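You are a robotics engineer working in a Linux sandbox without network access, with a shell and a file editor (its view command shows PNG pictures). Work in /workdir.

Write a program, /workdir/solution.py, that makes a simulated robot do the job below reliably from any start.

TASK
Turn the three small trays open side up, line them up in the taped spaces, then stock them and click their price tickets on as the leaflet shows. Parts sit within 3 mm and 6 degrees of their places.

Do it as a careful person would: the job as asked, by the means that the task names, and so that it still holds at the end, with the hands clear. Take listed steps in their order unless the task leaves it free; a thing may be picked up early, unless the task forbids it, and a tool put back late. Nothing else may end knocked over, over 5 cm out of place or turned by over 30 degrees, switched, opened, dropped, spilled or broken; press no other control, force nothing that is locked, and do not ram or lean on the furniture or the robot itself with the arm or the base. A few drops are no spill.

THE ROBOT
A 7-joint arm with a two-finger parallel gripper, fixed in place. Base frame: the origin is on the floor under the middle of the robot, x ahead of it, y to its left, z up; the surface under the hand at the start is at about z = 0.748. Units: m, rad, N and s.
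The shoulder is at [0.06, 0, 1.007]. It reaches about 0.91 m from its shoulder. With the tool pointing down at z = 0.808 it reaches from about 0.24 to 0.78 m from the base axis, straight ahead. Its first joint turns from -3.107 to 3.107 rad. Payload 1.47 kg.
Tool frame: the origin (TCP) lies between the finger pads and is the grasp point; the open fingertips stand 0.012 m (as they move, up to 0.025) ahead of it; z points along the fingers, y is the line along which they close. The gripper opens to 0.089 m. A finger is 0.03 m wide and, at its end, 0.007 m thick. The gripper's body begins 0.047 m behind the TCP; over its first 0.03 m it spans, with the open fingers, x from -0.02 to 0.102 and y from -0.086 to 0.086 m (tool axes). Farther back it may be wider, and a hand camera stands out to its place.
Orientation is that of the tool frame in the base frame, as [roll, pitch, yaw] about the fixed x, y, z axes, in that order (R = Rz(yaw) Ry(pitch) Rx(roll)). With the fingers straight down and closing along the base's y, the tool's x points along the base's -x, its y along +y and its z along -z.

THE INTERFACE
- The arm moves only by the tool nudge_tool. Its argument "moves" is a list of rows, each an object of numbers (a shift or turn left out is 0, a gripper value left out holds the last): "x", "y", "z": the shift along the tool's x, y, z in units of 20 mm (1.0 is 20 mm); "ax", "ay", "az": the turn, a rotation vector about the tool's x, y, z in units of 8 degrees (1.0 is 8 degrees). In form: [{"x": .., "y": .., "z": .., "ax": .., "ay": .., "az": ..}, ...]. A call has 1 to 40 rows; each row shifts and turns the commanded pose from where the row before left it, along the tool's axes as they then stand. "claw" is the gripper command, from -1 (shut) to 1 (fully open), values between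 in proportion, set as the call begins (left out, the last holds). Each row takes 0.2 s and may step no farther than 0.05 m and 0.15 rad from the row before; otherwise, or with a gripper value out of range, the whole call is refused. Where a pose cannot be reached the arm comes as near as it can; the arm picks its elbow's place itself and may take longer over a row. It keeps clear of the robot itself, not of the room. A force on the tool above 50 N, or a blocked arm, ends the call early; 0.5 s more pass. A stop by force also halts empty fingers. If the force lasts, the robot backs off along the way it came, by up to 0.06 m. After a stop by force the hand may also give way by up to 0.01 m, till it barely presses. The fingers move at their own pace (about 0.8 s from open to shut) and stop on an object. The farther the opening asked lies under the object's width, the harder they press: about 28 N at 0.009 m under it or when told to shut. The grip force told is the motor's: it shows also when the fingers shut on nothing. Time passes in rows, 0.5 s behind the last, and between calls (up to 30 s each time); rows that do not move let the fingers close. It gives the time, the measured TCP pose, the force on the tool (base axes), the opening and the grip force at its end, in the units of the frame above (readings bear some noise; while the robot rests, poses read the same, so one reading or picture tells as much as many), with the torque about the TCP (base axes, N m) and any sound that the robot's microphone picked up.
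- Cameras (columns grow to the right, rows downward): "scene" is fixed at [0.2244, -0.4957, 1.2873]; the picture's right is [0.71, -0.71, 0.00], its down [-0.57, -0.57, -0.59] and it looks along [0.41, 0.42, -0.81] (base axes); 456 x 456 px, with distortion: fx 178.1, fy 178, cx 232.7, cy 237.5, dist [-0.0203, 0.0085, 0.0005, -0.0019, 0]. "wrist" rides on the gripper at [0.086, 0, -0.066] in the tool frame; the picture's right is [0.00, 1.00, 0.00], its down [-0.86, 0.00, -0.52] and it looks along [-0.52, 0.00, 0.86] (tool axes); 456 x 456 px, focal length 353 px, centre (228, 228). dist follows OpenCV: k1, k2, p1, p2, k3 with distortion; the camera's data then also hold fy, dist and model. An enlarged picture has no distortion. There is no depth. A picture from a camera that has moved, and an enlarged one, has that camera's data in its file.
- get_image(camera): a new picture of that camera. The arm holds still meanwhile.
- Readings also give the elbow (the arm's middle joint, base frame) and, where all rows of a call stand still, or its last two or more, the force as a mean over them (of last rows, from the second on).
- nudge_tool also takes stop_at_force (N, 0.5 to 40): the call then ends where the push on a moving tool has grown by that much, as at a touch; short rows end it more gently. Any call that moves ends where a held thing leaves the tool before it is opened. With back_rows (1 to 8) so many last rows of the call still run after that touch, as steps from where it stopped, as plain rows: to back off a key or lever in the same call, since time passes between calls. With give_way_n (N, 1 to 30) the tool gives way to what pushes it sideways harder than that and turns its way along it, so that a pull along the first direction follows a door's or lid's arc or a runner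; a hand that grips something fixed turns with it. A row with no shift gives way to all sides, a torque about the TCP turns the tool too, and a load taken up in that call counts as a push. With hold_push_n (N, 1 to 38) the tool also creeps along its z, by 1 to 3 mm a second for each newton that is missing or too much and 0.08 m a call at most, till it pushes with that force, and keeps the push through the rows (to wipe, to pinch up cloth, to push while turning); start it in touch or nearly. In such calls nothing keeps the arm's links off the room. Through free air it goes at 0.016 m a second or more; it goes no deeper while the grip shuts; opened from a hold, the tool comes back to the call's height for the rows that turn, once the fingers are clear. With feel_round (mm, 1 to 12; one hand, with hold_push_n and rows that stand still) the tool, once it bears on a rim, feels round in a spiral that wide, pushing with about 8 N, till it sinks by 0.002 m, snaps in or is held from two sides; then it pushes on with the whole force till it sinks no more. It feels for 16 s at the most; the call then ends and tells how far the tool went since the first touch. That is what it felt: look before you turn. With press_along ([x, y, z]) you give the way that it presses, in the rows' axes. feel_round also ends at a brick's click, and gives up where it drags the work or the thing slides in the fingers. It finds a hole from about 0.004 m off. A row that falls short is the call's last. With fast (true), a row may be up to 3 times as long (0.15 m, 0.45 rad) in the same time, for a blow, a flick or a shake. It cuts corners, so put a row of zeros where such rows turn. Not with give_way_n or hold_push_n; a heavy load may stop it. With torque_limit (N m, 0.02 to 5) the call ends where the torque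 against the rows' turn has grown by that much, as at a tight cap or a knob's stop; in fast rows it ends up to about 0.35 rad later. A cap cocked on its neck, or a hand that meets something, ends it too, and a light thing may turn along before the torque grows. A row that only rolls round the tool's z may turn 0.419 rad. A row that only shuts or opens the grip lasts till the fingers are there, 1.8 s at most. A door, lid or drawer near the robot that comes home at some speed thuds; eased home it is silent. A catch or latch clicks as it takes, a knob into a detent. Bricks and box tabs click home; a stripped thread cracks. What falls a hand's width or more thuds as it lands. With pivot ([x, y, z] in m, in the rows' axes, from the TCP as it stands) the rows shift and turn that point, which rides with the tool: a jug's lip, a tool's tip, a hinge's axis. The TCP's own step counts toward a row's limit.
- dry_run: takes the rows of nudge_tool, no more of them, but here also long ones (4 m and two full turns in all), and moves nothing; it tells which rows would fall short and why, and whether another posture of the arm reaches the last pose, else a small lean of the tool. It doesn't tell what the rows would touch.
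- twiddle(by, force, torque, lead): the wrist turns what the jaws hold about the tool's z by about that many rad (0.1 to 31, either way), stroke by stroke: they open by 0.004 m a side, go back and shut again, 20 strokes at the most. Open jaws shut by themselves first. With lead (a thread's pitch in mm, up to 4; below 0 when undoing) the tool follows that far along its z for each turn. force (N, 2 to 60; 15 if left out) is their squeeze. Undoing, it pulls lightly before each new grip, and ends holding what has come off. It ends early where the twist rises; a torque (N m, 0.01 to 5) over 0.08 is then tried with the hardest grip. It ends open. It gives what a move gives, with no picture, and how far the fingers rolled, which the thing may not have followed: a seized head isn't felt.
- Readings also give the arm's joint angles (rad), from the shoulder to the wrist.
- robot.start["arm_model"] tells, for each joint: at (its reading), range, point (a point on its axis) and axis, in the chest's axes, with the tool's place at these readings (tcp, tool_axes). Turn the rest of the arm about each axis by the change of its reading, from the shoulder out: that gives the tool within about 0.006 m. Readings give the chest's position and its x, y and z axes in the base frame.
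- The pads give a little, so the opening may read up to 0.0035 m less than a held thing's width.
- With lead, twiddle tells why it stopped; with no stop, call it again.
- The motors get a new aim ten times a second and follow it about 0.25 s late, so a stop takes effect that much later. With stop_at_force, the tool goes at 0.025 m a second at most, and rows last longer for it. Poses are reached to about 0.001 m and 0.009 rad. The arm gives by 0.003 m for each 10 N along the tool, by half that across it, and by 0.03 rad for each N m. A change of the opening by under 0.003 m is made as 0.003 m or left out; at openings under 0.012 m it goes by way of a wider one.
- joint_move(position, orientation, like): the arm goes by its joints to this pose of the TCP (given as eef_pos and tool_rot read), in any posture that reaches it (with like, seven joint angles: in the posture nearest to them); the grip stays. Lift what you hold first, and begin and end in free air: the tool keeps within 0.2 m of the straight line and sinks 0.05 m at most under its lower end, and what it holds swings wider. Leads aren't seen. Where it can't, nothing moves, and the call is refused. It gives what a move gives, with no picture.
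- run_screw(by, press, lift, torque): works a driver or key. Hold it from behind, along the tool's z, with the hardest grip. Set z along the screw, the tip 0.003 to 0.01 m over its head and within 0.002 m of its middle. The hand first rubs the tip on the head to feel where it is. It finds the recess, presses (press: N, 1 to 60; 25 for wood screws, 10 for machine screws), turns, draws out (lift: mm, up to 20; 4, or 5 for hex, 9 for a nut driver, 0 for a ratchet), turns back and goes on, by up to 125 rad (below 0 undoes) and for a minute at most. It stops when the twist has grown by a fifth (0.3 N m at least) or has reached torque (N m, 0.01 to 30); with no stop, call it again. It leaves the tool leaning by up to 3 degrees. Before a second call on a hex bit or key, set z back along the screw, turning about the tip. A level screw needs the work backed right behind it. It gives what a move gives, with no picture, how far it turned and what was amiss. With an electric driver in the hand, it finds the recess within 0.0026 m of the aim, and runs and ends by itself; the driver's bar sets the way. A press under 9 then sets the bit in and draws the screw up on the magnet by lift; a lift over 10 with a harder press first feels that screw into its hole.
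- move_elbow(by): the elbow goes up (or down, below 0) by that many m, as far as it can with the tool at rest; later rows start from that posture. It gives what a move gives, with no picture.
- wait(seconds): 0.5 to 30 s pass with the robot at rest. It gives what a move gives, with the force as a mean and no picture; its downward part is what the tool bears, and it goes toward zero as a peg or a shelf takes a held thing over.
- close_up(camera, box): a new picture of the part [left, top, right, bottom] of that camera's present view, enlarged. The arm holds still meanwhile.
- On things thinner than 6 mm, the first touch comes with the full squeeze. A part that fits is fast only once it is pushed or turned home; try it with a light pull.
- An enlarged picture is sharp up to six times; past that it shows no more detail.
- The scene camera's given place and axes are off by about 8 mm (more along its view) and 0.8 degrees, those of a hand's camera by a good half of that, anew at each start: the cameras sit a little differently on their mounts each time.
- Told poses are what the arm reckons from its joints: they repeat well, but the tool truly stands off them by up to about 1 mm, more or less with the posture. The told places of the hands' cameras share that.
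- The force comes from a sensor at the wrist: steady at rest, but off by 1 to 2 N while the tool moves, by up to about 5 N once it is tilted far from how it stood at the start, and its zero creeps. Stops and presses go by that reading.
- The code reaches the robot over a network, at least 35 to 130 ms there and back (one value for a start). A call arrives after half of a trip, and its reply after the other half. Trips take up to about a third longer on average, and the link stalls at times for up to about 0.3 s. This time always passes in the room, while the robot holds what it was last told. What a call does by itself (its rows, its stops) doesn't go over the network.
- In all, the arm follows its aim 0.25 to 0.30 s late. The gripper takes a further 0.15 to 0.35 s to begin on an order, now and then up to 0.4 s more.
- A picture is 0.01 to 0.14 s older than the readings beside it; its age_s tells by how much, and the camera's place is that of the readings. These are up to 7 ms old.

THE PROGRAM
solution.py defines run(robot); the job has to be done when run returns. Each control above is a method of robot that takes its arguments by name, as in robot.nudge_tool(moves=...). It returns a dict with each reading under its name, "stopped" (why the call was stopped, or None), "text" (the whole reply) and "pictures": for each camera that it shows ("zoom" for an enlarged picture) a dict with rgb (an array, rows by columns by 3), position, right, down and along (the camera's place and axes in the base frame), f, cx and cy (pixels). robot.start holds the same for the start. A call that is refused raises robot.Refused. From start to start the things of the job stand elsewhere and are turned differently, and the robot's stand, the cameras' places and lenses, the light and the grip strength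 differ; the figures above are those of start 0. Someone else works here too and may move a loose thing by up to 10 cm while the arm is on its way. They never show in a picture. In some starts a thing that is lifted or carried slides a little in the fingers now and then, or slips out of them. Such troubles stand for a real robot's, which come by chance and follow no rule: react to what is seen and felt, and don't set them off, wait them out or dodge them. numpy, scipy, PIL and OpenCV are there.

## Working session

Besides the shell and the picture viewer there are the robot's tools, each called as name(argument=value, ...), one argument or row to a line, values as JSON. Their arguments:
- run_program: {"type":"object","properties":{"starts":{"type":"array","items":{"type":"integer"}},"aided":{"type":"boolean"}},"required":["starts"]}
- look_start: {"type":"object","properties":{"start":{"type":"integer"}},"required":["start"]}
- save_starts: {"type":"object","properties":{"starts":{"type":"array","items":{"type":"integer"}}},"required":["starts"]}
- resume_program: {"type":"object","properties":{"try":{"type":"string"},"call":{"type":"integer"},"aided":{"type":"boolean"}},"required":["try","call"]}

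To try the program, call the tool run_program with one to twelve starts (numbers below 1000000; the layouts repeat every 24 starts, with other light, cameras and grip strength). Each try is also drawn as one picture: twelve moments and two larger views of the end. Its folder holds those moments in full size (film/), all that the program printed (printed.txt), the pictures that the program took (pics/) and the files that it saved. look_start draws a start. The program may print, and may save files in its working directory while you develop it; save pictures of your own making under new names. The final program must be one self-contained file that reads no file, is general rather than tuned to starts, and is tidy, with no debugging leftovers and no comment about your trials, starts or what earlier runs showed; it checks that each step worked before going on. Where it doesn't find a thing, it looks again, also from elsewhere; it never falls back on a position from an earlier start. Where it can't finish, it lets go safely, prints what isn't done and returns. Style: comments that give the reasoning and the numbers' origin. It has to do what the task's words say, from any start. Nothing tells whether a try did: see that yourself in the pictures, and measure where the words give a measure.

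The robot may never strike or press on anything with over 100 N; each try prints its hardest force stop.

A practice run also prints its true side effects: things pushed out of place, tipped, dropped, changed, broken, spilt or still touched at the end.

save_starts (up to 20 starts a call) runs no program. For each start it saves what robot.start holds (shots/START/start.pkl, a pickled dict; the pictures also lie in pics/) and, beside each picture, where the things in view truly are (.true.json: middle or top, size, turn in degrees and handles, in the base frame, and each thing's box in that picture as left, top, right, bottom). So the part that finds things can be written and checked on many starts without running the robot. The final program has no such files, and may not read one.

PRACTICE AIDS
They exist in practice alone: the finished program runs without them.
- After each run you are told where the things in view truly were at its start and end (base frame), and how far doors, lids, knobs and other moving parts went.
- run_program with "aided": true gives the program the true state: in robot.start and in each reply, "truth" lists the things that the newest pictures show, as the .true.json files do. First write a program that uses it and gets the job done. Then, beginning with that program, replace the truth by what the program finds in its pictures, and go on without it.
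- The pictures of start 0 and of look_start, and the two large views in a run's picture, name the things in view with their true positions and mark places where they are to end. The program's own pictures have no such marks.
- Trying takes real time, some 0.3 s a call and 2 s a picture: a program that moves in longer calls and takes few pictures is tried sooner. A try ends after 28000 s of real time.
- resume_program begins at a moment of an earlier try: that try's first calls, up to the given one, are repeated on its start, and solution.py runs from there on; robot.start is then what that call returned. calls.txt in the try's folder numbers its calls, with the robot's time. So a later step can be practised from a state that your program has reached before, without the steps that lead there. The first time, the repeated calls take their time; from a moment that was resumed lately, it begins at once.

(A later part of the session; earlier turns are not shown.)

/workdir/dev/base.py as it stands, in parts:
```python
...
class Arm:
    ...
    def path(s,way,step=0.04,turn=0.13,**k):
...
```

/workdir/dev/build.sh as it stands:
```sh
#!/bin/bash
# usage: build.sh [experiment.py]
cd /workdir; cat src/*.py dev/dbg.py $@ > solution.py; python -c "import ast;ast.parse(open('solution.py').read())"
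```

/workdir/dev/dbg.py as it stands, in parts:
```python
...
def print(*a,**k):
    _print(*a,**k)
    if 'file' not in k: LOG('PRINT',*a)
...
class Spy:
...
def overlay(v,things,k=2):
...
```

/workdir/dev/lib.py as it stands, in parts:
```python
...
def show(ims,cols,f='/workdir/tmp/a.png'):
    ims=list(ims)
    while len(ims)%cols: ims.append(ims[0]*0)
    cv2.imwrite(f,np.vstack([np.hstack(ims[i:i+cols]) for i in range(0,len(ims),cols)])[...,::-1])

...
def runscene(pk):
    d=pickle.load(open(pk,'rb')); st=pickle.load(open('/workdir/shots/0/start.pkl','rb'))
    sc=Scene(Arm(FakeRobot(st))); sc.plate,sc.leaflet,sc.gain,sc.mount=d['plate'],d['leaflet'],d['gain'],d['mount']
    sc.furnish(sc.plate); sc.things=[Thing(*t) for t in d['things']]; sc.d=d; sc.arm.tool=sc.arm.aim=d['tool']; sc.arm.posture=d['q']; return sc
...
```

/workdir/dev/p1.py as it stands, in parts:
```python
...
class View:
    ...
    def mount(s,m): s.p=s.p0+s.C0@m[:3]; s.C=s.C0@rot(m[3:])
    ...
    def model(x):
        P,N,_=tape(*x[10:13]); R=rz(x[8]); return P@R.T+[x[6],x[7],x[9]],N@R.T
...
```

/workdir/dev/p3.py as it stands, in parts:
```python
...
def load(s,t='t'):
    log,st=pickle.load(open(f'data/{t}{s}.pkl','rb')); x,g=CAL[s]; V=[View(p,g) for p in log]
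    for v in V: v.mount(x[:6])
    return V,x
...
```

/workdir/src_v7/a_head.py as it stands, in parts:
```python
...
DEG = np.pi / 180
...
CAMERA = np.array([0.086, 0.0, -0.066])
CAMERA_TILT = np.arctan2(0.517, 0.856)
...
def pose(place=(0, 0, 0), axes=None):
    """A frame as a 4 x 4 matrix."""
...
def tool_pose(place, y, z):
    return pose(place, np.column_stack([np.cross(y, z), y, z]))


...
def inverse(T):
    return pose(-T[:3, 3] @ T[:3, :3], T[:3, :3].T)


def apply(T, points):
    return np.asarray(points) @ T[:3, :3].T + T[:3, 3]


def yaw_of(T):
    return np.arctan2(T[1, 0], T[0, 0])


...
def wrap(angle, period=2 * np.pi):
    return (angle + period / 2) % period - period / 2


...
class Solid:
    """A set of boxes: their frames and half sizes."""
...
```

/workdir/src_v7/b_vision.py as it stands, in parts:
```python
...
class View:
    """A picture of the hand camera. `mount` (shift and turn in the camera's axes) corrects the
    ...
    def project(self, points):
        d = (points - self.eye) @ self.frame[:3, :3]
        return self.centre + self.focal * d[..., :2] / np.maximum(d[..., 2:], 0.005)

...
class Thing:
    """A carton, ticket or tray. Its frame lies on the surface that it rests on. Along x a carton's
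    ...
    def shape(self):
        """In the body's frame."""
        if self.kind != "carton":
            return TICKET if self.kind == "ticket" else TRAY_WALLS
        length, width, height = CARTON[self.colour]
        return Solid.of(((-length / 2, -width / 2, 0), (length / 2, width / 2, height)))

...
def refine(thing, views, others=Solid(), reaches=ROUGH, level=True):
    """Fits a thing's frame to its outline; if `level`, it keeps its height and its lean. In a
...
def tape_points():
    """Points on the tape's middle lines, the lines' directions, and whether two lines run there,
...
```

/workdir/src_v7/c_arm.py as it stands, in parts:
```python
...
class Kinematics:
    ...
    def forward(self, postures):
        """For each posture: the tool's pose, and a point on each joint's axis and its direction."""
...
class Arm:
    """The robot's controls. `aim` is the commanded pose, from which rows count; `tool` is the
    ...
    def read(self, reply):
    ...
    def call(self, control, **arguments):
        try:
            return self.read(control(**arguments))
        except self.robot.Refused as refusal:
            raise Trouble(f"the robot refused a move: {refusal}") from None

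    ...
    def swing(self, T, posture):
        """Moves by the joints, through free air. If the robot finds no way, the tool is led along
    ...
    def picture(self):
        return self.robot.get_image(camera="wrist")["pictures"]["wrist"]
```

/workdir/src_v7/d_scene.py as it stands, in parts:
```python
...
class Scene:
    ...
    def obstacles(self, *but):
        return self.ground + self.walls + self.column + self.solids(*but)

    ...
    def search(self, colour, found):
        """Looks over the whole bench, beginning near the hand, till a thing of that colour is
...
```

```bash
cd /workdir && grep -n "Trying\|MOVE\|DRAG\|examined\|hover\|INJECT" runs/057_start40/log.txt | tail -42 | head -24 | cut -c1-230; ls runs/057_start40/*hover* | tail -3;  ls runs/057_start40/n*.pkl | tail -3
```

```text
426:[1596 t2437 cpu154] hover 1.0 1.0 0.98 [-1.3 -0.7] -0.27
446:[1645 t2504 cpu160] examined yellow ticket askew 0.84 [-126.4    0.1    4. ] z [0.1 0.  1. ] x [ 1.   0.  -0.1]
447:[1645 t2504 cpu165] MOVE ticket yellow askew -> up cost 1.14 grip 0.0 tilt 20.68 20.0 open 28.0 28.0 rooms 0.11 0.1 from [-126.4    0.1    4. ] to [170.  -0. -16.]
448:[1648 t2518 cpu165] hover 0.77 0.83 0.93 [1.1 2.1] -0.03
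455:[1681 t2567 cpu172] examined yellow ticket up 0.65 [169.4   1.2 -16. ] z [0. 0. 1.] x [-0.9  0.5  0. ]
457:[1691 t2585 cpu172] examined yellow ticket up 0.88 [169.5   0.6 -16. ] z [0. 0. 1.] x [-0.9  0.5  0. ]
458:[1691 t2585 cpu172] MOVE ticket yellow up -> up cost 2.36 grip 0.0 tilt 0.0 0.0 open 28.0 28.0 rooms 1.06 1.3 from [169.5   0.6 -16. ] to [-125.    0.    0.]
459:[1694 t2588 cpu172] hover 0.9 1.0 0.96 [-0.4  1.8] 0.08
462:[1707 t2607 cpu172] INJECT yellow ticket [-70.8   2.  117.6]
463:[1708 t2608 cpu172] PRINT Trying to click the yellow ticket on: injected drop.
468:[1731 t2640 cpu177] examined yellow ticket askew 0.78 [-58.8   1.1   0.8] z [ 0. -0.  1.] x [ 1.  0. -0.]
469:[1731 t2640 cpu178] MOVE carton yellow up -> up cost 3.58 grip 0.08 tilt 0.0 0.0 open 43.6 64.0 rooms 2.84 0.07 from [-1.7 55.3  3. ] to [170.  -0. -16.]
470:[1736 t2653 cpu178] hover 1.0 1.0 0.89 [1.7 1.8] 0.2
471:[1738 t2658 cpu178] PRINT Trying to click the yellow ticket on: the fingers met something at the yellow carton.
477:[1753 t2679 cpu178] examined yellow carton up 0.92 [-1.4 55.9  3. ] z [0. 0. 1.] x [ 1. -0.  0.]
478:[1753 t2679 cpu179] MOVE carton yellow up -> up cost 3.4 grip 0.24 tilt 0.0 0.0 open 43.6 64.0 rooms 2.49 0.07 from [-1.4 55.9  3. ] to [170.  -0. -16.]
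479:[1757 t2686 cpu179] hover 1.0 1.0 0.89 [1.1 0.2] 0.07
480:[1759 t2692 cpu180] PRINT Trying to click the yellow ticket on: the fingers met something at the yellow carton.
484:[1772 t2710 cpu180] examined yellow carton up 0.97 [-0.1 56.   3. ] z [0. 0. 1.] x [ 1. -0.  0.]
485:[1772 t2710 cpu181] MOVE carton yellow up -> up cost 3.37 grip 0.31 tilt 0.0 0.0 open 43.6 64.0 rooms 2.27 0.13 from [-0.1 56.   3. ] to [170.  -0. -16.]
486:[1775 t2714 cpu181] hover 1.0 1.0 0.84 [-0.2 -0.3] -0.12
487:[1777 t2719 cpu181] PRINT Trying to click the yellow ticket on: the fingers met something at the yellow carton.
492:[1804 t2763 cpu184] examined yellow carton up 0.74 [ 0.3 55.5  3. ] z [0. 0. 1.] x [ 1. -0.  0.]
493:[1804 t2763 cpu185] MOVE carton yellow up -> up cost 4.34 grip 0.88 tilt 0.0 0.0 open 43.6 64.0 rooms 2.59 0.23 from [ 0.3 55.5  3. ] to [170.  -0. -16.]
runs/057_start40/s1848_hover.jpg
runs/057_start40/s1875_hover.jpg
runs/057_start40/s1898_hover.jpg
runs/057_start40/n1628.pkl
runs/057_start40/n1683.pkl
runs/057_start40/n1714.pkl
```

```bash
cd /workdir && sed -n 405,446p runs/057_start40/log.txt | grep -v press | cut -c1-200; grep "^173[6-9] \|^175[7-9] \|^177[5-8] " runs/057_start40/trace.txt | cut -c1-170; python - <<'E'
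import cv2,numpy as np
r='runs/057_start40/'
a=[cv2.imread(r+f) for f in ('s1645_exam.jpg','s1731_exam.jpg','s1753_exam.jpg')]
W=max(x.shape[1] for x in a)
a=[np.pad(x,((0,0),(0,W-x.shape[1]),(0,0))) for x in a]
cv2.imwrite('tmp/a.png',np.vstack(a))
E
```

```text
[1500 t2290 cpu141] MOVE ticket yellow lying -> up cost 6.82 grip 1.38 tilt 28.0 66.31 open 88.7 88.7 rooms 0.17 0.45 from [ 170.8 -400.2  -16. ] to [-110. -510.  -16.]
[1502 t2293 cpu141] hover 1.0 1.0 0.99 [ 0.3 -0.4] 0.09
[1505 t2300 cpu141] shut tool [ 570.6 -205.8  764.9] err [-0.6 -0.3  0.4] F [-0.1 -1.   0.6] gap 70.0
[1507 t2303 cpu141] lifted tool [ 570.6 -204.7  849.5] err [-0.6  0.8  0. ] F [ 0.2 -1.1  0.5] gap 70.0
[1517 t2318 cpu141] put tool [ 276.  -315.2  765.2] err [0.7 0.2 0.6] F [ 0.5 -1.6  0.6] gap 70.0
[1532 t2338 cpu141] examine yellow ticket [0.89, 0.35, 0.38] [-110.  -512.4  -16. ]
[1532 t2338 cpu141] examined yellow ticket up 0.89 [-109.8 -512.1  -16. ] z [0. 0. 1.] x [ 1. -0.  0.]
[1532 t2338 cpu141] MOVE ticket yellow up -> up cost 2.6 grip 0.0 tilt 0.0 0.0 open 28.0 28.0 rooms 1.24 1.36 from [-109.8 -512.1  -16. ] to [-125.    0.    0.]
[1537 t2347 cpu142] hover 1.0 1.0 0.99 [-0.1  0.9] -0.14
[1540 t2354 cpu142] shut tool [ 290.4 -317.4  774.3] err [-0.1  0.1  0.2] F [-0.7 -0.4  0.8] gap 4.0
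[1542 t2357 cpu142] lifted tool [ 290.5 -317.6  858.7] err [ 0.  -0.1 -0.4] F [-0.7 -0.6  0. ] gap 4.0
[1554 t2370 cpu142] INJECT yellow ticket [-121.7  -22.4  120. ]
[1555 t2371 cpu142] PRINT Trying to click the yellow ticket on: injected drop.
[1557 t2375 cpu142] STEP click the yellow ticket on
[1572 t2397 cpu143] examine yellow ticket [0.74, 0.51, 0.46] [-112.4  -30.7    0. ]
[1579 t2408 cpu148] tumbled [('t', 0.73), ('t', 0.73), ('t', 0.73), ('t', 0.73), ('t', 0.73)] [0.84, 0.85, 0.84, 0.85, 0.84]
[1579 t2408 cpu148] examined yellow ticket up 0.74 [-111.3  -31.4    0. ] z [0. 0. 1.] x [-1.  -0.1  0. ]
[1587 t2420 cpu149] examine yellow ticket [0.84, 0.42, 0.4] [-112.   -31.7    0. ]
[1593 t2428 cpu154] tumbled [('t', 0.72), ('t', 0.72), ('t', 0.72), ('t', 0.72), ('t', 0.72)] [0.72, 0.72, 0.72, 0.7, 0.7]
[1593 t2428 cpu154] examined yellow ticket up 0.74 [-112.3  -31.3    0. ] z [0. 0. 1.] x [-1.  -0.1  0. ]
[1593 t2428 cpu154] MOVE ticket yellow up -> up cost 4.39 grip 0.03 tilt 0.0 0.0 open 28.0 28.0 rooms 2.93 1.24 from [-112.3  -31.3    0. ] to [-125.    0.    0.]
[1596 t2437 cpu154] hover 1.0 1.0 0.98 [-1.3 -0.7] -0.27
[1599 t2443 cpu154] shut tool [288.7 163.6 790.5] err [1.2 0.3 0.4] F [ 2.1 -0.5  0.3] gap 4.0
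[1601 t2447 cpu154] lifted tool [287.3 163.3 875.2] err [-0.2 -0.   0.1] F [-0.5 -0.5 -0.2] gap 4.0
[1605 t2453 cpu154] feel [0.2 8.2 7.4] [-0.5 -0.5  0.4]
[1618 t2467 cpu154] SOUND ['snap']
[1620 t2469 cpu154] pull [ 0.2 -0.8 -0.5] [-0.1  0.   0. ] [ 1.7  1.4 -5.1] None
[1621 t2470 cpu154] put tool [274.9 193.8 790. ] err [-0.1  0.   0. ] F [-0.2 -0.3 -0.1] gap 4.0
[1637 t2491 cpu155] examine yellow ticket [0.83, 0.49, 0.36] [-125.6   -1.2    0. ]
[1645 t2504 cpu160] tumbled [('t', 0.74), ('t', 0.74), ('t', 0.73), ('t', 0.73), ('t', 0.73)] [0.83, 0.84, 0.83, 0.83, 0.84]
[1645 t2504 cpu160] examined yellow ticket askew 0.84 [-126.4    0.1    4. ] z [0.1 0.  1. ] x [ 1.   0.  -0.1]
1737 t2654.1 nudge [398.1 249.7 885.3] F[-0.6 -0.5  0. ] gap 43.6 0.0 q[ 0.5 -0.1  0.1  2.3  0.   0.8  0.6] 1 
1738 t2657.9 nudge [398.  249.9 830. ] F[-0.7 -0.5  1. ] gap 43.6 0.2 q[ 0.5  0.1  0.1  2.4 -0.   0.7  0.6] 17 stopped in row 16: the force on the tool changed by as much
1739 t2659.0 wait [398.  250.  830.1] F[-0.7 -0.5  0.8] gap 43.6 0.1 q[ 0.5  0.1  0.1  2.4 -0.   0.7  0.6] 0 
1758 t2687.5 nudge [398.  250.3 885.2] F[-0.8 -0.4 -0.3] gap 43.6 0.1 q[ 0.4 -0.1  0.2  2.4  0.   0.8  0.6] 1 
1759 t2691.5 nudge [398.4 250.6 829.8] F[-1.3 -0.5  1.5] gap 43.6 0.2 q[ 0.4  0.1  0.2  2.4 -0.   0.7  0.7] 17 stopped in row 16: the force on the tool changed by as much
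1776 t2715.2 nudge [399.3 250.7 885.4] F[-0.6 -0.3  0.2] gap 43.6 0.1 q[ 0.7 -0.  -0.   2.3 -0.   0.8 -2.5] 1 
1777 t2719.1 nudge [399.6 250.4 829.9] F[-0.9 -0.6  1.9] gap 43.6 0.2 q[ 0.7  0.1 -0.   2.4  0.   0.7 -2.5] 17 stopped in row 16: the force on the tool changed by as much
1778 t2720.2 wait [399.7 251.1 830. ] F[-1.  -0.5  1.2] gap 43.6 0.3 q[ 0.7  0.1 -0.   2.4  0.   0.7 -2.5] 0 
```

View /workdir/tmp/a.png

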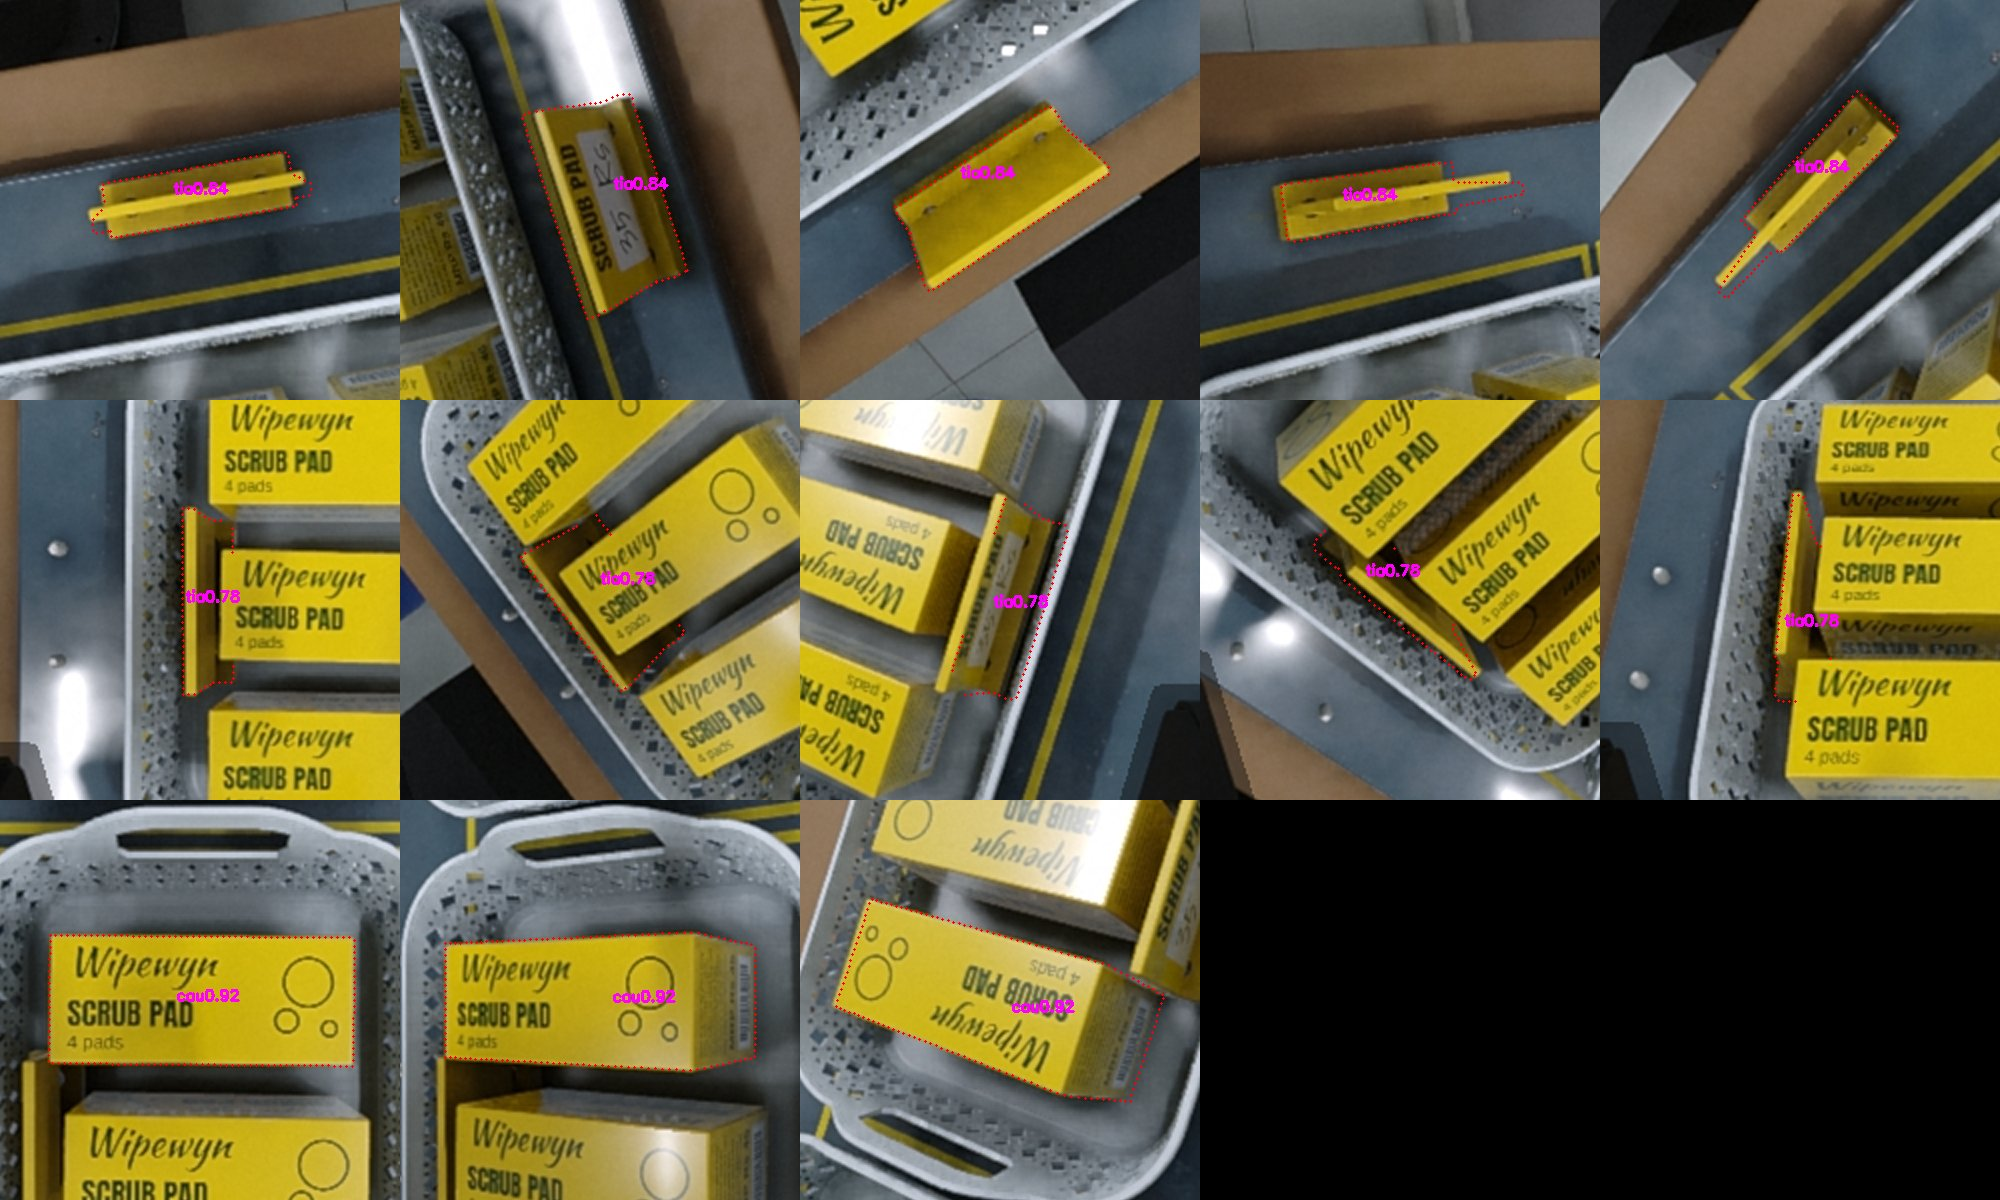

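```bash
cd /workdir && sed -n 27,75p src/b_vision.py; sed -n 241,296p src/b_vision.py; sed -n 586,617p src/b_vision.py
```

```text
class View:
    """A picture of the hand camera. `mount` (shift and turn in the camera's axes) corrects the
    camera's told place, `gain` its colour cast; `screen` is a solid that hides what is behind."""

    def __init__(self, picture, screen, gain, mount):
        self.rgb = (picture["rgb"] * gain).astype(np.float32)
        axes = np.column_stack([picture[k] for k in ("right", "down", "along")])
        self.told = pose(picture["position"], Rotation.from_matrix(axes).as_matrix())
        self.focal, self.centre = picture["f"], np.array([picture["cx"], picture["cy"]])
        self.screen = screen
        self.remount(mount)

    def remount(self, mount):
        self.frame = self.told @ pose(mount[:3], turn(mount[3:]))
        self.eye = self.frame[:3, 3]

    def project(self, points):
        d = (points - self.eye) @ self.frame[:3, :3]
        return self.centre + self.focal * d[..., :2] / np.maximum(d[..., 2:], 0.005)

    def off_line(self, points, uv, normals):
        """By how many pixels the points miss the lines through `uv`."""
        return ((self.project(points) - uv) * normals).sum(1)

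    def on_level(self, uv, z):
        way = self.frame[:3, :3] @ np.r_[(uv - self.centre) / self.focal, 1]
        return self.eye + way * (z - self.eye[2]) / min(way[2], -0.01)

    def pixel(self, point):
        """A pixel's size at that point."""
        return max((point - self.eye) @ self.frame[:3, 2], 0.05) / self.focal

    def draw(self, parts, size=None, origin=0, shrink=1):
        """The outline of convex parts (each an array of points), filled."""
        mask = np.zeros(size or self.rgb.shape[:2], np.uint8)
        for points in parts:
            uv = np.clip((self.project(points) - origin) / shrink - 0.5, -2000, 2000)
            cv2.fillConvexPoly(mask, cv2.convexHull(np.int32(np.round(uv * 8))), 1, shift=3)
        return mask

    @cached_property
    def clear(self):
        """1 where the screen doesn't hide the view; 4 px are added for the blur."""
        return 1 - cv2.dilate(self.draw(self.screen.corners()), disc(4)).astype(np.float32)

    def at(self, image, points):
        """An image's values at a 2D array of points; NaN where they can't be seen."""
        uv = self.project(points)
        return np.where(sample(self.clear, uv) > 0.5, sample(image, uv), np.nan)
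def edges_of(thing, view, reach, others):
    """Looks for the thing's outline within `reach` of where it is expected. From afar the edge of
    its colour counts; from near, the steepest step in the picture, which blur doesn't shift.
    Gives the points found, their pixel places and normals, and how many were visible, of all."""
    at, along, outward = thing.outline(view)
    if not len(at):
        return at, np.zeros((0, 2)), np.zeros((0, 2)), 0, 0
    span = max(reach / view.pixel(thing.place), 1.5) + 3
    if thing.kind == "tray":
        values, places, normal = view.across(view.rgb.min(2), at, along, outward, span)
        strength = -slope(values) / 6
    elif reach > 0.002:
        values, places, normal = view.across(view.masks[thing.colour], at, along, outward, span)
        strength = -slope(values) / 0.07
        strength[:, :-8] *= 1 - values[:, 8:]
    else:
        values, places, normal = view.across(view.rgb, at, along, outward, span)
        strength = np.linalg.norm(slope(values), axis=2) / 5
    strength, places = strength[:, 12:-12], places[:, 12:-12]
    visible = np.isfinite(strength).all(1) & ~others.hides(view.eye, at + 0.002 * Z)
    strength = np.nan_to_num(strength)
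    best = (strength * (1 - 0.3 * np.linspace(-1, 1, strength.shape[1]) ** 2)).argmax(1)
    rows = np.arange(len(at))
    found = visible & (strength[rows, best] > 1) & (best > 0) & (best < strength.shape[1] - 1)
    return at[found], places[rows, best][found], normal[found], visible.sum(), len(at)


def refine(thing, views, others=Solid(), reaches=ROUGH, level=True):
    """Fits a thing's frame to its outline; if `level`, it keeps its height and its lean. In a
    blurred picture the whole outline may lie up to 0.8 px in or out, so that is fitted too. The
    thing's quality becomes the share of the visible outline that lies on an edge."""
    free = [0, 1, 5, 6] if level else list(range(7))

    def motion(x):
        step = np.zeros(7)
        step[free] = x
        return shifted(about(thing.place, step[3:6] / 0.04), step[:3])

    def misses(x):      # in pixels; a weak pull holds what the edges leave free
        T, swell = motion(x), 0.8 * np.tanh(x[-1] / 0.0005)
        return np.concatenate([view.off_line(apply(T, at), uv, normal) + swell
                               for view, at, uv, normal, _, _ in seen] + [x / 0.01])

    for reach in reaches:
        seen = [(view, *edges_of(thing, view, reach, others)) for view in views]
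        if sum(len(s[1]) for s in seen) < 12:
            return replace(thing, quality=0.0)
        scale = max(0.4, reach / views[0].pixel(thing.place) / 4)
        fit = least_squares(misses, np.zeros(len(free)), loss="cauchy", f_scale=scale,
                            x_scale=1e-3, ftol=1e-4)
        thing = replace(thing, frame=motion(fit.x) @ thing.frame)
    close = max(1.0, 0.0007 / views[0].pixel(thing.place))
    visible = max(sum(s[4] for s in seen), 0.5 * max(s[5] for s in seen))
    return replace(thing, quality=float((np.abs(fit.fun[:-len(free)]) < close).sum() / visible))




def calibrate(views, plate, tool):
    """Fits the plate's frame and the camera's mount, which is off by up to 10 mm and a degree, to
    the tape as seen from all sides and, once that is close, to the fingertips as well (`tool` is
    the first view's). Gives both and the median miss in pixels."""
    def placed(x):
        for view in views:
            view.remount(x[:6])
        return flat(*x[6:])

    def misses(x):      # the mount is held lightly to its told accuracy
        plate = placed(x)
        on_tape = [view.off_line(apply(plate, at), *line) for view, at, *line in tape]
        on_tips = [] if rough else views[0].off_line(*tips)
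        return np.concatenate([*on_tape, on_tips, x[:3] / 0.013, x[3:6] / 0.03])

    x = np.r_[np.zeros(6), plate[:3, 3], yaw_of(plate)]
    for reach in (0.015, 0.008, 0.004, 0.003, 0.003):
        plate, rough = placed(x), reach > 0.005
        tape = [(view, *tape_lines(view, plate, reach)) for view in views]
        count = sum(len(at) for _, at, _, _ in tape)
        if count < 150:
            return plate, x[:6], np.inf
        if not rough:       # thirty points against thousands: they count twenty times
            tips = [np.tile(column, (20, 1)) for column in finger_edges(views, tool)]
        fit = least_squares(misses, x, loss="soft_l1" if rough else "cauchy",
                            f_scale=1.0 if rough else 0.4, x_scale=0.01)
        x = fit.x
    return placed(x), x[:6], np.median(np.abs(fit.fun[:count]))
```

```bash
cd /workdir && cat > tmp/v1.py <<'E'
exec(open('dev/lib.py').read())
def exam(pk):
    sc=runscene(pk); d=sc.d
    V=[View(p,Solid(*p['screen']),sc.gain,sc.mount) for p in d['views']]
    return sc,V,d
if __name__=='__main__':
  for pk in sys.argv[1:]:
    sc,V,d=exam(pk); print(pk,'mount',sc.mount[:3]*1e3,sc.mount[3:]*1e3,'plate',sc.plate[:3,3]*1e3)
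    g=Thing(*d['guess']); others=sc.obstacles()
    for v in V:
        f=refine(g,[v],others); print('  ',round(f.quality,2),apply(inverse(sc.plate),f.place)*1e3,round(wrap(yaw_of(f.frame)-yaw_of(sc.plate),np.pi)/DEG,1),'eye',apply(inverse(sc.plate),v.eye)*1e3,'up',-v.frame[:3,1]@sc.plate[:3,:3])
    f=refine(g,V,others); print('all',round(f.quality,2),apply(inverse(sc.plate),f.place)*1e3)
E
python tmp/v1.py runs/057_start40/e1645.pkl runs/057_start40/e1593.pkl runs/057_start40/e1681.pkl; ls runs/057_start40/ | grep -v "^[nse][0-9]"; grep -c . runs/057_start40/printed.txt
```

```text
runs/057_start40/e1645.pkl mount [ 0.4  -0.59  4.81] [3.6  0.44 1.28] plate [399.78 194.72 755.69]
   1.0 [-125.68   -0.93    0.  ] 0.3 eye [-127.4    -0.81  275.31] up [-0.99  0.17  0.  ]
   0.98 [-119.65    0.54    0.  ] 0.0 eye [-256.31   -2.78  242.6 ] up [-0.27 -0.95 -0.15]
   1.0 [-124.44   -0.21    0.  ] 0.2 eye [  3.51  -2.28 243.14] up [ 0.74 -0.55 -0.39]
   1.0 [-126.49   -1.31    0.  ] 0.2 eye [-126.62 -131.12  243.29] up [-0.99  0.13  0.07]
   1.0 [-125.17   -1.2     0.  ] 0.2 eye [-127.15  128.76  242.34] up [-0.69  0.64 -0.34]
all 0.7 [-125.33   -0.49    0.  ]
runs/057_start40/e1593.pkl mount [ 0.4  -0.59  4.81] [3.6  0.44 1.28] plate [399.78 194.72 755.69]
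   1.0 [-112.59  -31.62    0.  ] 6.6 eye [-112.58  -31.2   275.01] up [-0.64  0.77  0.  ]
   0.78 [-107.65  -30.31    0.  ] 1.0 eye [-206.14  -21.48  259.25] up [-0.8  -0.53 -0.26]
   0.9 [-112.07  -31.08    0.  ] 6.7 eye [ 16.81 -16.62 242.35] up [-0.02  1.   -0.05]
   1.0 [-112.45  -31.51    0.  ] 6.4 eye [ -97.22 -159.66  243.21] up [-0.67  0.63  0.38]
   1.0 [-111.1   -31.07    0.  ] 6.4 eye [-127.64   97.78  242.74] up [-0.68  0.64 -0.37]
all 0.73 [-112.25  -31.29    0.  ]
runs/057_start40/e1681.pkl mount [ 0.4  -0.59  4.81] [3.6  0.44 1.28] plate [399.78 194.72 755.69]
   1.0 [169.39   1.45 -16.  ] -30.1 eye [170.49  -0.08 259.4 ] up [0.64 0.77 0.  ]
   1.0 [168.83   0.08 -16.  ] -30.3 eye [282.26 -64.92 226.83] up [ 0.62  0.78 -0.07]
   0.98 [170.66   2.4  -16.  ] -30.1 eye [ 58.43  64.   227.49] up [0.9  0.28 0.34]
   1.0 [170.63   0.01 -16.  ] -30.1 eye [235.12 111.57 226.06] up [ 0.96  0.06 -0.28]
   0.99 [168.66   1.93 -16.  ] -30.2 eye [ 105.2  -111.92  227.01] up [0.6  0.65 0.46]
all 0.65 [169.39   1.24 -16.  ]
calls.txt
film
film.png
log.txt
pics
printed.txt
solution.py
trace.txt
18
```

```bash
cd /workdir && awk '$1>=1627 && $1<=1645' runs/057_start40/trace.txt | cut -c1-150; awk '$1>=1580 && $1<=1587' runs/057_start40/trace.txt | cut -c1-150; python - <<'E'
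import glob,json,os,numpy as np
r='runs/057_start40'
fs=sorted(glob.glob(r+'/pics/*_wrist.json'),key=lambda f:int(os.path.basename(f).split('_')[0]))
print(json.load(open(fs[5])).keys())
print([json.load(open(f)).get('age_s') for f in fs[1:40]])
E
```

```text
1627 t2479.6 joint [314.3 187.5 935.4] F[-0.6 -0.2  0. ] gap 88.8 0.0 q[ 0.6 -0.1 -0.2  2.3  0.3  1.5 -2.6] 0 
1629 t2480.8 joint [312.8 186.5 934.6] F[-0.7 -0.1 -0.2] gap 88.8 0.1 q[ 0.6 -0.1 -0.2  2.3  0.3  1.5 -2.6] 0 
1631 t2482.9 joint [200.7 231.1 919.7] F[-0.2 -1.2  0.3] gap 88.8 0.0 q[ 1.5 -0.3 -0.1  2.5 -0.4  1.4 -2.7] 0 
1633 t2485.2 joint [227.4 232.1 920.3] F[ 0.  -1.1  0.3] gap 88.8 0.0 q[ 1.3 -0.3 -0.1  2.5 -0.4  1.4 -1.7] 0 
1634 t2487.2 joint [258.3 231.2 921.8] F[-0.2 -0.8  0.4] gap 88.8 0.1 q[ 1.1 -0.2 -0.   2.4 -0.3  1.3 -0.7] 0 
1635 t2489.3 joint [292.6 226.4 925.6] F[-0.2 -0.8  0.2] gap 88.8 0.2 q[ 1.  -0.2 -0.   2.4 -0.3  1.3  0.4] 0 
1636 t2491.3 joint [328.7 215.2 929.6] F[-0.6 -0.8  0.1] gap 88.8 0.1 q[ 0.8 -0.2 -0.   2.4 -0.2  1.2  1.4] 0 
1638 t2493.5 joint [314.3 136.  904.6] F[-0.2  0.   0. ] gap 88.8 0.1 q[ 0.3 -0.2  0.1  2.4  0.2  1.4  2.1] 0 
1639 t2495.2 joint [313.4 103.3 910.7] F[-0.9  0.  -0.3] gap 88.8 0.0 q[-0.2 -0.1  0.2  2.4  0.5  1.5  2.9] 0 
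1641 t2497.6 joint [315.  133.7 911.2] F[-1.2  0.  -0.8] gap 88.8 0.0 q[-0.1 -0.1  0.2  2.4  0.4  1.5  1.8] 0 
1642 t2499.8 joint [315.9 167.4 914.7] F[-0.6 -0.1  0.2] gap 88.8 0.1 q[ 0.1 -0.1  0.2  2.3  0.3  1.4  0.6] 0 
1643 t2501.9 joint [311.2 207.5 919.4] F[-0.5 -0.5  0.3] gap 88.8 0.0 q[ 0.3 -0.1  0.2  2.3  0.3  1.4 -0.5] 0 
1644 t2504.1 joint [300.9 252.5 926.9] F[-0.7 -0.4  0.1] gap 88.8 0.1 q[ 0.5 -0.1  0.2  2.2  0.2  1.3 -1.6] 0 
1580 t2414.7 joint [313.9 132.7 935.1] F[-0.9 -0.4  0.2] gap 88.8 0.1 q[ 0.3 -0.4 -0.2  2.5  0.4  1.3 -2.3] 0 
1582 t2415.9 joint [313.9 132.8 934.6] F[-0.8  0.   0.1] gap 88.8 0.0 q[ 0.3 -0.4 -0.2  2.5  0.4  1.3 -2.3] 0 
1584 t2417.8 joint [258.9 190.6 934.4] F[-0.6 -0.8  0.2] gap 88.8 0.1 q[ 1.  -0.4 -0.1  2.5 -0.1  1.4 -2.7] 0 
1586 t2420.1 joint [372.8 132.7 915.2] F[-0.6  0.  -0.2] gap 88.8 0.1 q[ 0.1 -0.1 -0.1  2.3  0.5  1.4 -1.6] 0 
dict_keys(['position', 'right', 'down', 'along', 'f', 'cx', 'cy', 'age_s'])
[0.095, 0.114, 0.114, 0.115, 0.101, 0.102, 0.084, 0.111, 0.114, 0.103, 0.09, 0.091, 0.116, 0.115, 0.098, 0.111, 0.098, 0.087, 0.106, 0.103, 0.113, 0.092, 0.093, 0.092, 0.099, 0.108, 0.098, 0.112, 0.1, 0.097, 0.095, 0.101, 0.087, 0.102, 0.086, 0.115, 0.088, 0.098, 0.096]
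```

```bash
cd /workdir && cat > tmp/v2.py <<'E'
exec(open('dev/lib.py').read())
import re
for r in sys.argv[1:]:
    fs=sorted(glob.glob(r+'/pics/*_wrist.json'),key=lambda f:int(os.path.basename(f).split('_')[0]))[1:]
    ns=[int(l.split()[0])+1 for l in open(r+'/calls.txt') if 'get_image' in l]
    tr={}
    for l in open(r+'/trace.txt'):
        tr[int(l.split()[0])]=(np.array([float(x) for x in re.search(r'\[([^\]]*)\]',l).group(1).split()]),l.split()[2])
    out=[]
    for f,n in zip(fs,ns):
        j=json.load(open(f)); p={k:np.array(j[k]) for k in ('position','right','down','along')}
        up=-p['down']; z=np.cos(CAMERA_TILT)*p['along']+np.sin(CAMERA_TILT)*up; T=tool_pose(p['position'],p['right'],z)@pose(-CAMERA)
        m=max(k for k in tr if k<n)
        out.append((n,*(T[:3,3]*1e3-tr[m][0])))
    out=np.array(out); d=np.linalg.norm(out[:,1:],axis=1)
    print(r,len(fs),len(ns),np.percentile(d,[50,90,99,100])); print(out[d>0.6][:12])
E
python tmp/v2.py runs/057_start40 runs/057_start41 runs/056_start30; head -5 runs/057_start40/calls.txt
```

```text
runs/057_start40 358 358 [  0.6    1.25 114.51 138.51]
[[ 16.     0.07  -0.65   0.04]
 [ 24.    -0.7   -0.14   0.22]
 [ 28.    -0.28  -0.62  -0.09]
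 [ 35.    -0.23  -0.75   0.14]
 [ 43.    -1.39   0.59  -0.24]
 [ 45.    -0.28  -0.46  -0.38]
 [ 55.    -0.09  -0.44   1.16]
 [ 81.    -0.22  -0.5    0.39]
 [ 98.    -0.38  -0.76   0.35]
 [101.    -0.28  -0.52  -0.21]
 [146.    -0.42  -0.09   0.44]
 [206.    -0.72  -0.41   0.23]]
runs/057_start41 98 98 [1.   1.29 1.46 1.52]
[[ 5.    0.96  0.16 -0.22]
 [ 7.    0.88  0.19  0.01]
 [ 9.    1.09  0.16 -0.27]
 [13.    0.81 -0.21 -0.13]
 [16.    1.14 -0.01  0.21]
 [18.    0.78  0.39  0.32]
 [20.    1.31  0.59  0.25]
 [23.    0.67  0.37 -0.11]
 [27.    1.13 -0.04  0.03]
 [30.    0.77  0.02 -0.12]
 [32.    1.1   0.01  0.2 ]
 [34.    1.07  0.43  0.81]]
runs/056_start30 165 165 [  0.68   1.06  60.29 136.11]
[[ 4.   -0.2  -0.49  0.4 ]
 [ 8.   -0.56 -0.35 -0.16]
 [12.   -0.48 -0.81 -0.01]
 [15.   -0.05 -0.59 -0.14]
 [24.   -0.52 -0.32  0.05]
 [28.   -0.46 -0.37  0.45]
 [33.   -0.65  0.01 -0.05]
 [37.   -0.29 -0.66  0.23]
 [41.   -0.33 -0.71  0.43]
 [46.   -0.19 -0.41  0.43]
 [57.   -0.61 -0.59  0.07]
 [60.   -0.03 -0.75  0.15]]
1 1.9 s joint_move
2 3.7 s joint_move
3 5.6 s joint_move
4 5.7 s get_image
5 7.2 s joint_move
```

```bash
cd /workdir && sed -i 's/int(l.split()\[0\])+1 for/int(l.split()[0]) for/; s/out.append((n,\*(T\[:3,3\]\*1e3-tr\[m\]\[0\])))/out.append((n,*((T[:3,3]*1e3-tr[m][0])@T[:3,:3])))/; s/out=np.array(out); /out=np.array(out); print("median",np.median(out[:,1:],0)); out[:,1:]-=np.median(out[:,1:],0); /' tmp/v2.py && sed -i 's/print(out\[d>0.6\]\[:12\])/print(out[np.argsort(-d)[:5]].tolist()); print([o for o in out.round(2).tolist() if o[0] in (1632,1585,1630,1637)])/' tmp/v2.py && python tmp/v2.py runs/057_start40 runs/057_start41 runs/056_start30 | cut -c1-400
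```

```text
median [ 0.01  0.07 -0.2 ]
runs/057_start40 358 358 [  0.58   1.54 114.47 190.35]
[[1863.0, -49.578198225676765, 138.74828971414934, -120.50960490668264], [1750.0, -47.21708796616238, 104.6551468809993, 86.00230339204194], [1884.0, -21.8570677812244, 105.81075702180264, -60.27503892172416], [1769.0, 117.22048799758895, 6.179848896809163, 0.22098095519486233], [1804.0, 28.106090830769993, 108.69519967543414, -0.09287159949276369]]
[[1585.0, 0.64, -0.1, -0.55], [1630.0, 1.01, -0.18, 0.58], [1632.0, 0.97, 0.72, 0.3], [1637.0, 0.23, 0.51, 0.35]]
median [ 0.83 -0.06  0.33]
runs/057_start41 98 98 [  0.75 103.5  221.9  274.4 ]
[[414.0, 198.77666486549163, 72.52322119455528, 174.7147303583486], [453.0, 182.24452568535042, 55.99928126883432, 110.33235282122428], [468.0, 126.8963101005215, 40.148448965778115, 128.95588406122135], [466.0, -24.456482301189407, -66.47939351114123, -145.2548964239277], [376.0, 55.42860615910908, 141.803841305599, 48.70293740809343]]
[]
median [ 0.01  0.42 -0.11]
runs/056_start30 165 165 [  0.66  85.73 216.15 598.74]
[[760.0, 298.26928392679304, 496.2419081094091, 152.56097027511578], [1033.0, -35.134618379012124, 209.85482719326527, -53.363659666977625], [798.0, 37.132330380613794, 203.30905324560004, -56.81338662129582], [1009.0, -109.57274262572905, -127.21672013280795, -97.1730408472704], [884.0, 143.88496475699446, 48.59115350767651, 76.07724049385659]]
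[]
```

```bash
cd /workdir && cat > dev/x31.py <<'E'
def run(robot):
    arm=Arm(Spy(robot)); rng=np.random.default_rng(1)
    A=np.array([0.6,-0.1,-0.2,2.1,0.3,1.5,-2.6]); 
    seq=[A,[1.5,-0.3,-0.1,2.3,-0.4,1.4,-2.7],A,[0.3,-0.4,-0.2,2.3,0.4,1.3,-2.3],[1.0,-0.4,-0.1,2.3,-0.1,1.4,-2.7],[0.1,-0.1,-0.1,2.1,0.5,1.4,-1.6],[0.1,-0.1,-0.1,2.1,0.5,1.4,-0.5],[0.1,-0.1,-0.1,2.1,0.5,1.4,0.6],[-0.5,-0.1,-0.1,2.1,0.0,1.4,0.6],[-0.4,-0.1,-0.1,2.1,0.0,1.4,0.6],[-0.4,0.3,-0.1,1.6,0.0,1.4,0.6]]
    for k,q in enumerate(seq):
        q=np.array(q); T=arm.model.forward(q)[0][0]
        arm.swing(T,q); t0=arm.tool
        P=[arm.picture(),arm.picture()]; arm.call(arm.robot.wait,seconds=0.5); P.append(arm.picture()); arm.call(arm.robot.wait,seconds=1.0); P.append(arm.picture())
        g=[cv2.cvtColor(p['rgb'],cv2.COLOR_RGB2GRAY) for p in P]
        pts=cv2.goodFeaturesToTrack(g[3][:330],100,0.05,8); out=[]
        for i in range(3):
            n,s,e=cv2.calcOpticalFlowPyrLK(g[3],g[i],pts,None); d=(n-pts)[s[:,0]>0,0]
            out.append((np.round(np.median(d,0),2).tolist(),round(float(np.percentile(np.linalg.norm(d,axis=1),80)),2),np.round((np.array(P[i]['position'])-P[3]['position'])*1e3,2).tolist()))
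        print(k,P[0].get('age_s'),np.round((t0-arm.tool)[:3,3]*1e3,2).tolist(),out)
E
dev/build.sh dev/x31.py
```

```text
(no output)
```

run_program(
  starts=[40,41],
)

```text
start 40: the program ran to its end; ended at 58 s after 77 calls; force stops 0; side effects: none; picture: runs/064_start40/film.png
truly, at the start (base frame, m): 
truly, at the end (base frame, m): 
105 [0.0, 0.1, -0.3] [([0.699999988079071, 0.0], 0.91, [0.0, -0.1, 0.0]), ([0.6200000047683716, 0.1899999976158142], 0.9, [0.0, -0.5, -0.3]), ([0.009999999776482582, 0.029999999329447746], 0.06, [0.0, 0.0, 0.0])]
1 0.087 [-0.1, 0.1, -0.1] [([0.029999999329447746, -0.5099999904632568], 0.64, [-0.2, 0.0, 0.0]), ([0.009999999776482582, -0.3700000047683716], 0.51, [-0.2, -0.1, 0.0]), ([-0.009999999776482582, -0.009999999776482582], 0.07, [0.0, 0.0, 0.0])]
2 0.088 [0.1, -0.1, 0.0] [([-0.2199999988079071, -0.1899999976158142], 0.62, [0.1, -0.1, 0.1]), ([-0.1899999976158142, -0.05000000074505806], 0.45, [0.0, -0.1, 0.1]), ([-0.05999999865889549, -0.029999999329447746], 0.22, [0.0, 0.0, 0.0])]
3 0.09 [-0.1, -0.1, -0.1] [([-0.14000000059604645, -0.28999999165534973], 0.41, [0.0, 0.2, 0.1]), ([-0.3100000023841858, -0.18000000715255737], 0.56, [0.0, 0.0, 0.0]), ([-0.029999999329447746, -0.009999999776482582], 0.13, [0.0, 0.0, 0.0])]
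4 0.089 [-0.6, -0.2, -0.5] [([0.10999999940395355, 0.3400000035762787], 1.1, [-0.3, 0.1, 0.0]), ([-0.10000000149011612, -0.09000000357627869], 0.51, [-0.2, 0.1, 0.0]), ([-0.009999999776482582, 0.009999999776482582], 0.05, [0.0, 0.0, 0.0])]
5 0.085 [0.3, -0.4, 0.0] [([-0.3400000035762787, -0.1599999964237213], 0.75, [0.3, -0.3, 0.0]), ([-0.14000000059604645, -0.10000000149011612], 0.38, [0.1, -0.1, 0.0]), ([-0.019999999552965164, 0.0], 0.31, [0.0, 0.0, 0.0])]
6 0.089 [-0.3, 0.0, 0.0] [([-0.03999999910593033, -0.10000000149011612], 0.49, [0.1, -0.1, 0.0]), ([0.009999999776482582, 0.05000000074505806], 0.23, [0.0, 0.0, 0.1]), ([0.019999999552965164, 0.009999999776482582], 0.15, [0.0, 0.0, 0.0])]
7 0.116 [0.0, 0.0, 0.1] [([0.12999999523162842, 0.07999999821186066], 0.43, [0.0, 0.0, 0.1]), ([-0.009999999776482582, -0.0], 0.17, [0.0, 0.0, 0.0]), ([0.019999999552965164, -0.019999999552965164], 0.06, [0.0, 0.0, 0.0])]
8 0.106 [-0.1, -0.2, 0.0] [([-0.09000000357627869, 0.12999999523162842], 0.22, [0.1, 0.1, 0.0]), ([0.09000000357627869, -0.12999999523162842], 0.25, [0.1, 0.2, 0.0]), ([0.0, -0.009999999776482582], 0.13, [0.1, 0.0, -0.1])]
9 0.114 [-0.1, -0.1, -0.1] [([-0.07999999821186066, 0.15000000596046448], 0.34, [0.0, -0.1, -0.1]), ([-0.0, 0.11999999731779099], 0.19, [0.0, -0.1, -0.1]), ([0.0, -0.0], 0.03, [0.0, 0.0, 0.0])]
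10 0.094 [0.0, 0.0, -0.5] [([-0.10000000149011612, -0.1599999964237213], 0.29, [0.0, 0.1, 0.1]), ([-0.09000000357627869, -0.2199999988079071], 0.31, [-0.1, 0.1, -0.1]), ([-0.0, 0.05999999865889549], 0.25, [0.0, 0.0, 0.0])]

start 41: the program ran to its end; ended at 55 s after 77 calls; force stops 0; side effects: none; picture: runs/064_start41/film.png
truly, at the start (base frame, m): 
truly, at the end (base frame, m): 
.5, 0.1]), ([-0.12999999523162842, 0.18000000715255737], 0.37, [0.1, 0.2, -0.1]), ([-0.009999999776482582, 0.03999999910593033], 0.21, [0.0, 0.0, 0.1])]
1 0.03 [-0.4, 0.1, 0.0] [([0.3100000023841858, -0.6000000238418579], 12.63, [-0.3, 0.0, 0.0]), ([0.17000000178813934, -0.47999998927116394], 0.72, [-0.2, 0.0, 0.0]), ([0.029999999329447746, -0.029999999329447746], 0.24, [0.0, 0.1, 0.0])]
2 0.036 [0.0, -0.1, 0.2] [([-0.2199999988079071, 0.2199999988079071], 0.82, [0.2, -0.1, 0.0]), ([-0.11999999731779099, 0.10999999940395355], 0.64, [0.1, -0.1, -0.1]), ([-0.009999999776482582, -0.05000000074505806], 0.22, [0.0, 0.1, 0.0])]
3 0.025 [-0.2, 0.1, -0.1] [([0.10000000149011612, 0.25], 0.64, [-0.2, 0.2, -0.2]), ([0.15000000596046448, 0.28999999165534973], 0.51, [-0.2, 0.1, -0.1]), ([0.03999999910593033, 0.009999999776482582], 0.1, [0.0, 0.0, 0.0])]
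4 0.031 [-0.2, 0.4, 0.1] [([-0.2199999988079071, -0.49000000953674316], 0.93, [-0.3, 0.2, 0.1]), ([-0.25999999046325684, -0.5], 0.9, [-0.3, 0.2, 0.0]), ([0.019999999552965164, -0.029999999329447746], 0.16, [0.0, 0.0, 0.0])]
5 0.036 [0.0, 0.0, 0.0] [([0.019999999552965164, -0.019999999552965164], 0.11, [0.0, 0.0, 0.0]), ([0.019999999552965164, -0.009999999776482582], 0.11, [0.0, 0.0, 0.0]), ([0.009999999776482582, 0.009999999776482582], 0.15, [0.0, 0.0, 0.0])]
6 0.022 [0.1, -0.1, 0.0] [([-0.18000000715255737, -0.14000000059604645], 0.43, [0.2, -0.2, -0.1]), ([-0.20000000298023224, -0.1599999964237213], 0.42, [0.2, -0.2, -0.1]), ([-0.009999999776482582, 0.019999999552965164], 0.07, [0.0, 0.0, 0.0])]
7 0.045 [0.0, 0.1, -1.0] [([-0.15000000596046448, 0.4300000071525574], 0.7, [0.0, 0.0, -1.1]), ([-0.07000000029802322, 0.05999999865889549], 0.34, [0.0, 0.0, -0.6]), ([-0.029999999329447746, 0.009999999776482582], 0.06, [0.0, 0.0, 0.0])]
8 0.05 [0.0, 0.1, 0.1] [([0.03999999910593033, -0.09000000357627869], 0.19, [0.1, 0.2, 0.1]), ([0.05999999865889549, -0.05999999865889549], 0.18, [0.1, 0.2, 0.0]), ([0.009999999776482582, 0.0], 0.03, [0.0, 0.0, 0.0])]
9 0.026 [-0.1, 0.0, 0.0] [([-0.12999999523162842, 0.019999999552965164], 0.23, [-0.1, -0.1, 0.0]), ([-0.07000000029802322, 0.029999999329447746], 0.13, [-0.1, -0.1, 0.0]), ([-0.009999999776482582, -0.009999999776482582], 0.14, [0.0, 0.0, 0.0])]
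10 0.045 [0.3, 0.0, 0.0] [([0.2199999988079071, 0.03999999910593033], 0.36, [0.2, -0.1, 0.1]), ([0.14000000059604645, 0.12999999523162842], 0.39, [0.1, -0.2, 0.0]), ([-0.019999999552965164, -0.019999999552965164], 0.14, [-0.1, 0.0, 0.0])]
```

```bash
cd /workdir && cat > tmp/v3.py <<'E'
exec(open('tmp/v1.py').read().split("if __name__")[0])
ims=[]
for pk,idx in (('runs/057_start40/e1645.pkl',(0,1,2)),('runs/057_start40/e1593.pkl',(0,1,2))):
    sc,V,d=exam(pk); g=refine(Thing(*d['guess']),[V[0]],sc.obstacles())
    for i in idx:
        v=V[i]; im=overlay(v,[g],2)
        at=tape_points()[0]
        for u in v.project(apply(sc.plate,at))*2: cv2.circle(im,(int(u[0]),int(u[1])),1,(0,255,255),-1)
        ims.append(im[130:790,130:790])
show(ims,3)
E
python tmp/v3.py
```

```text
(no output)
```

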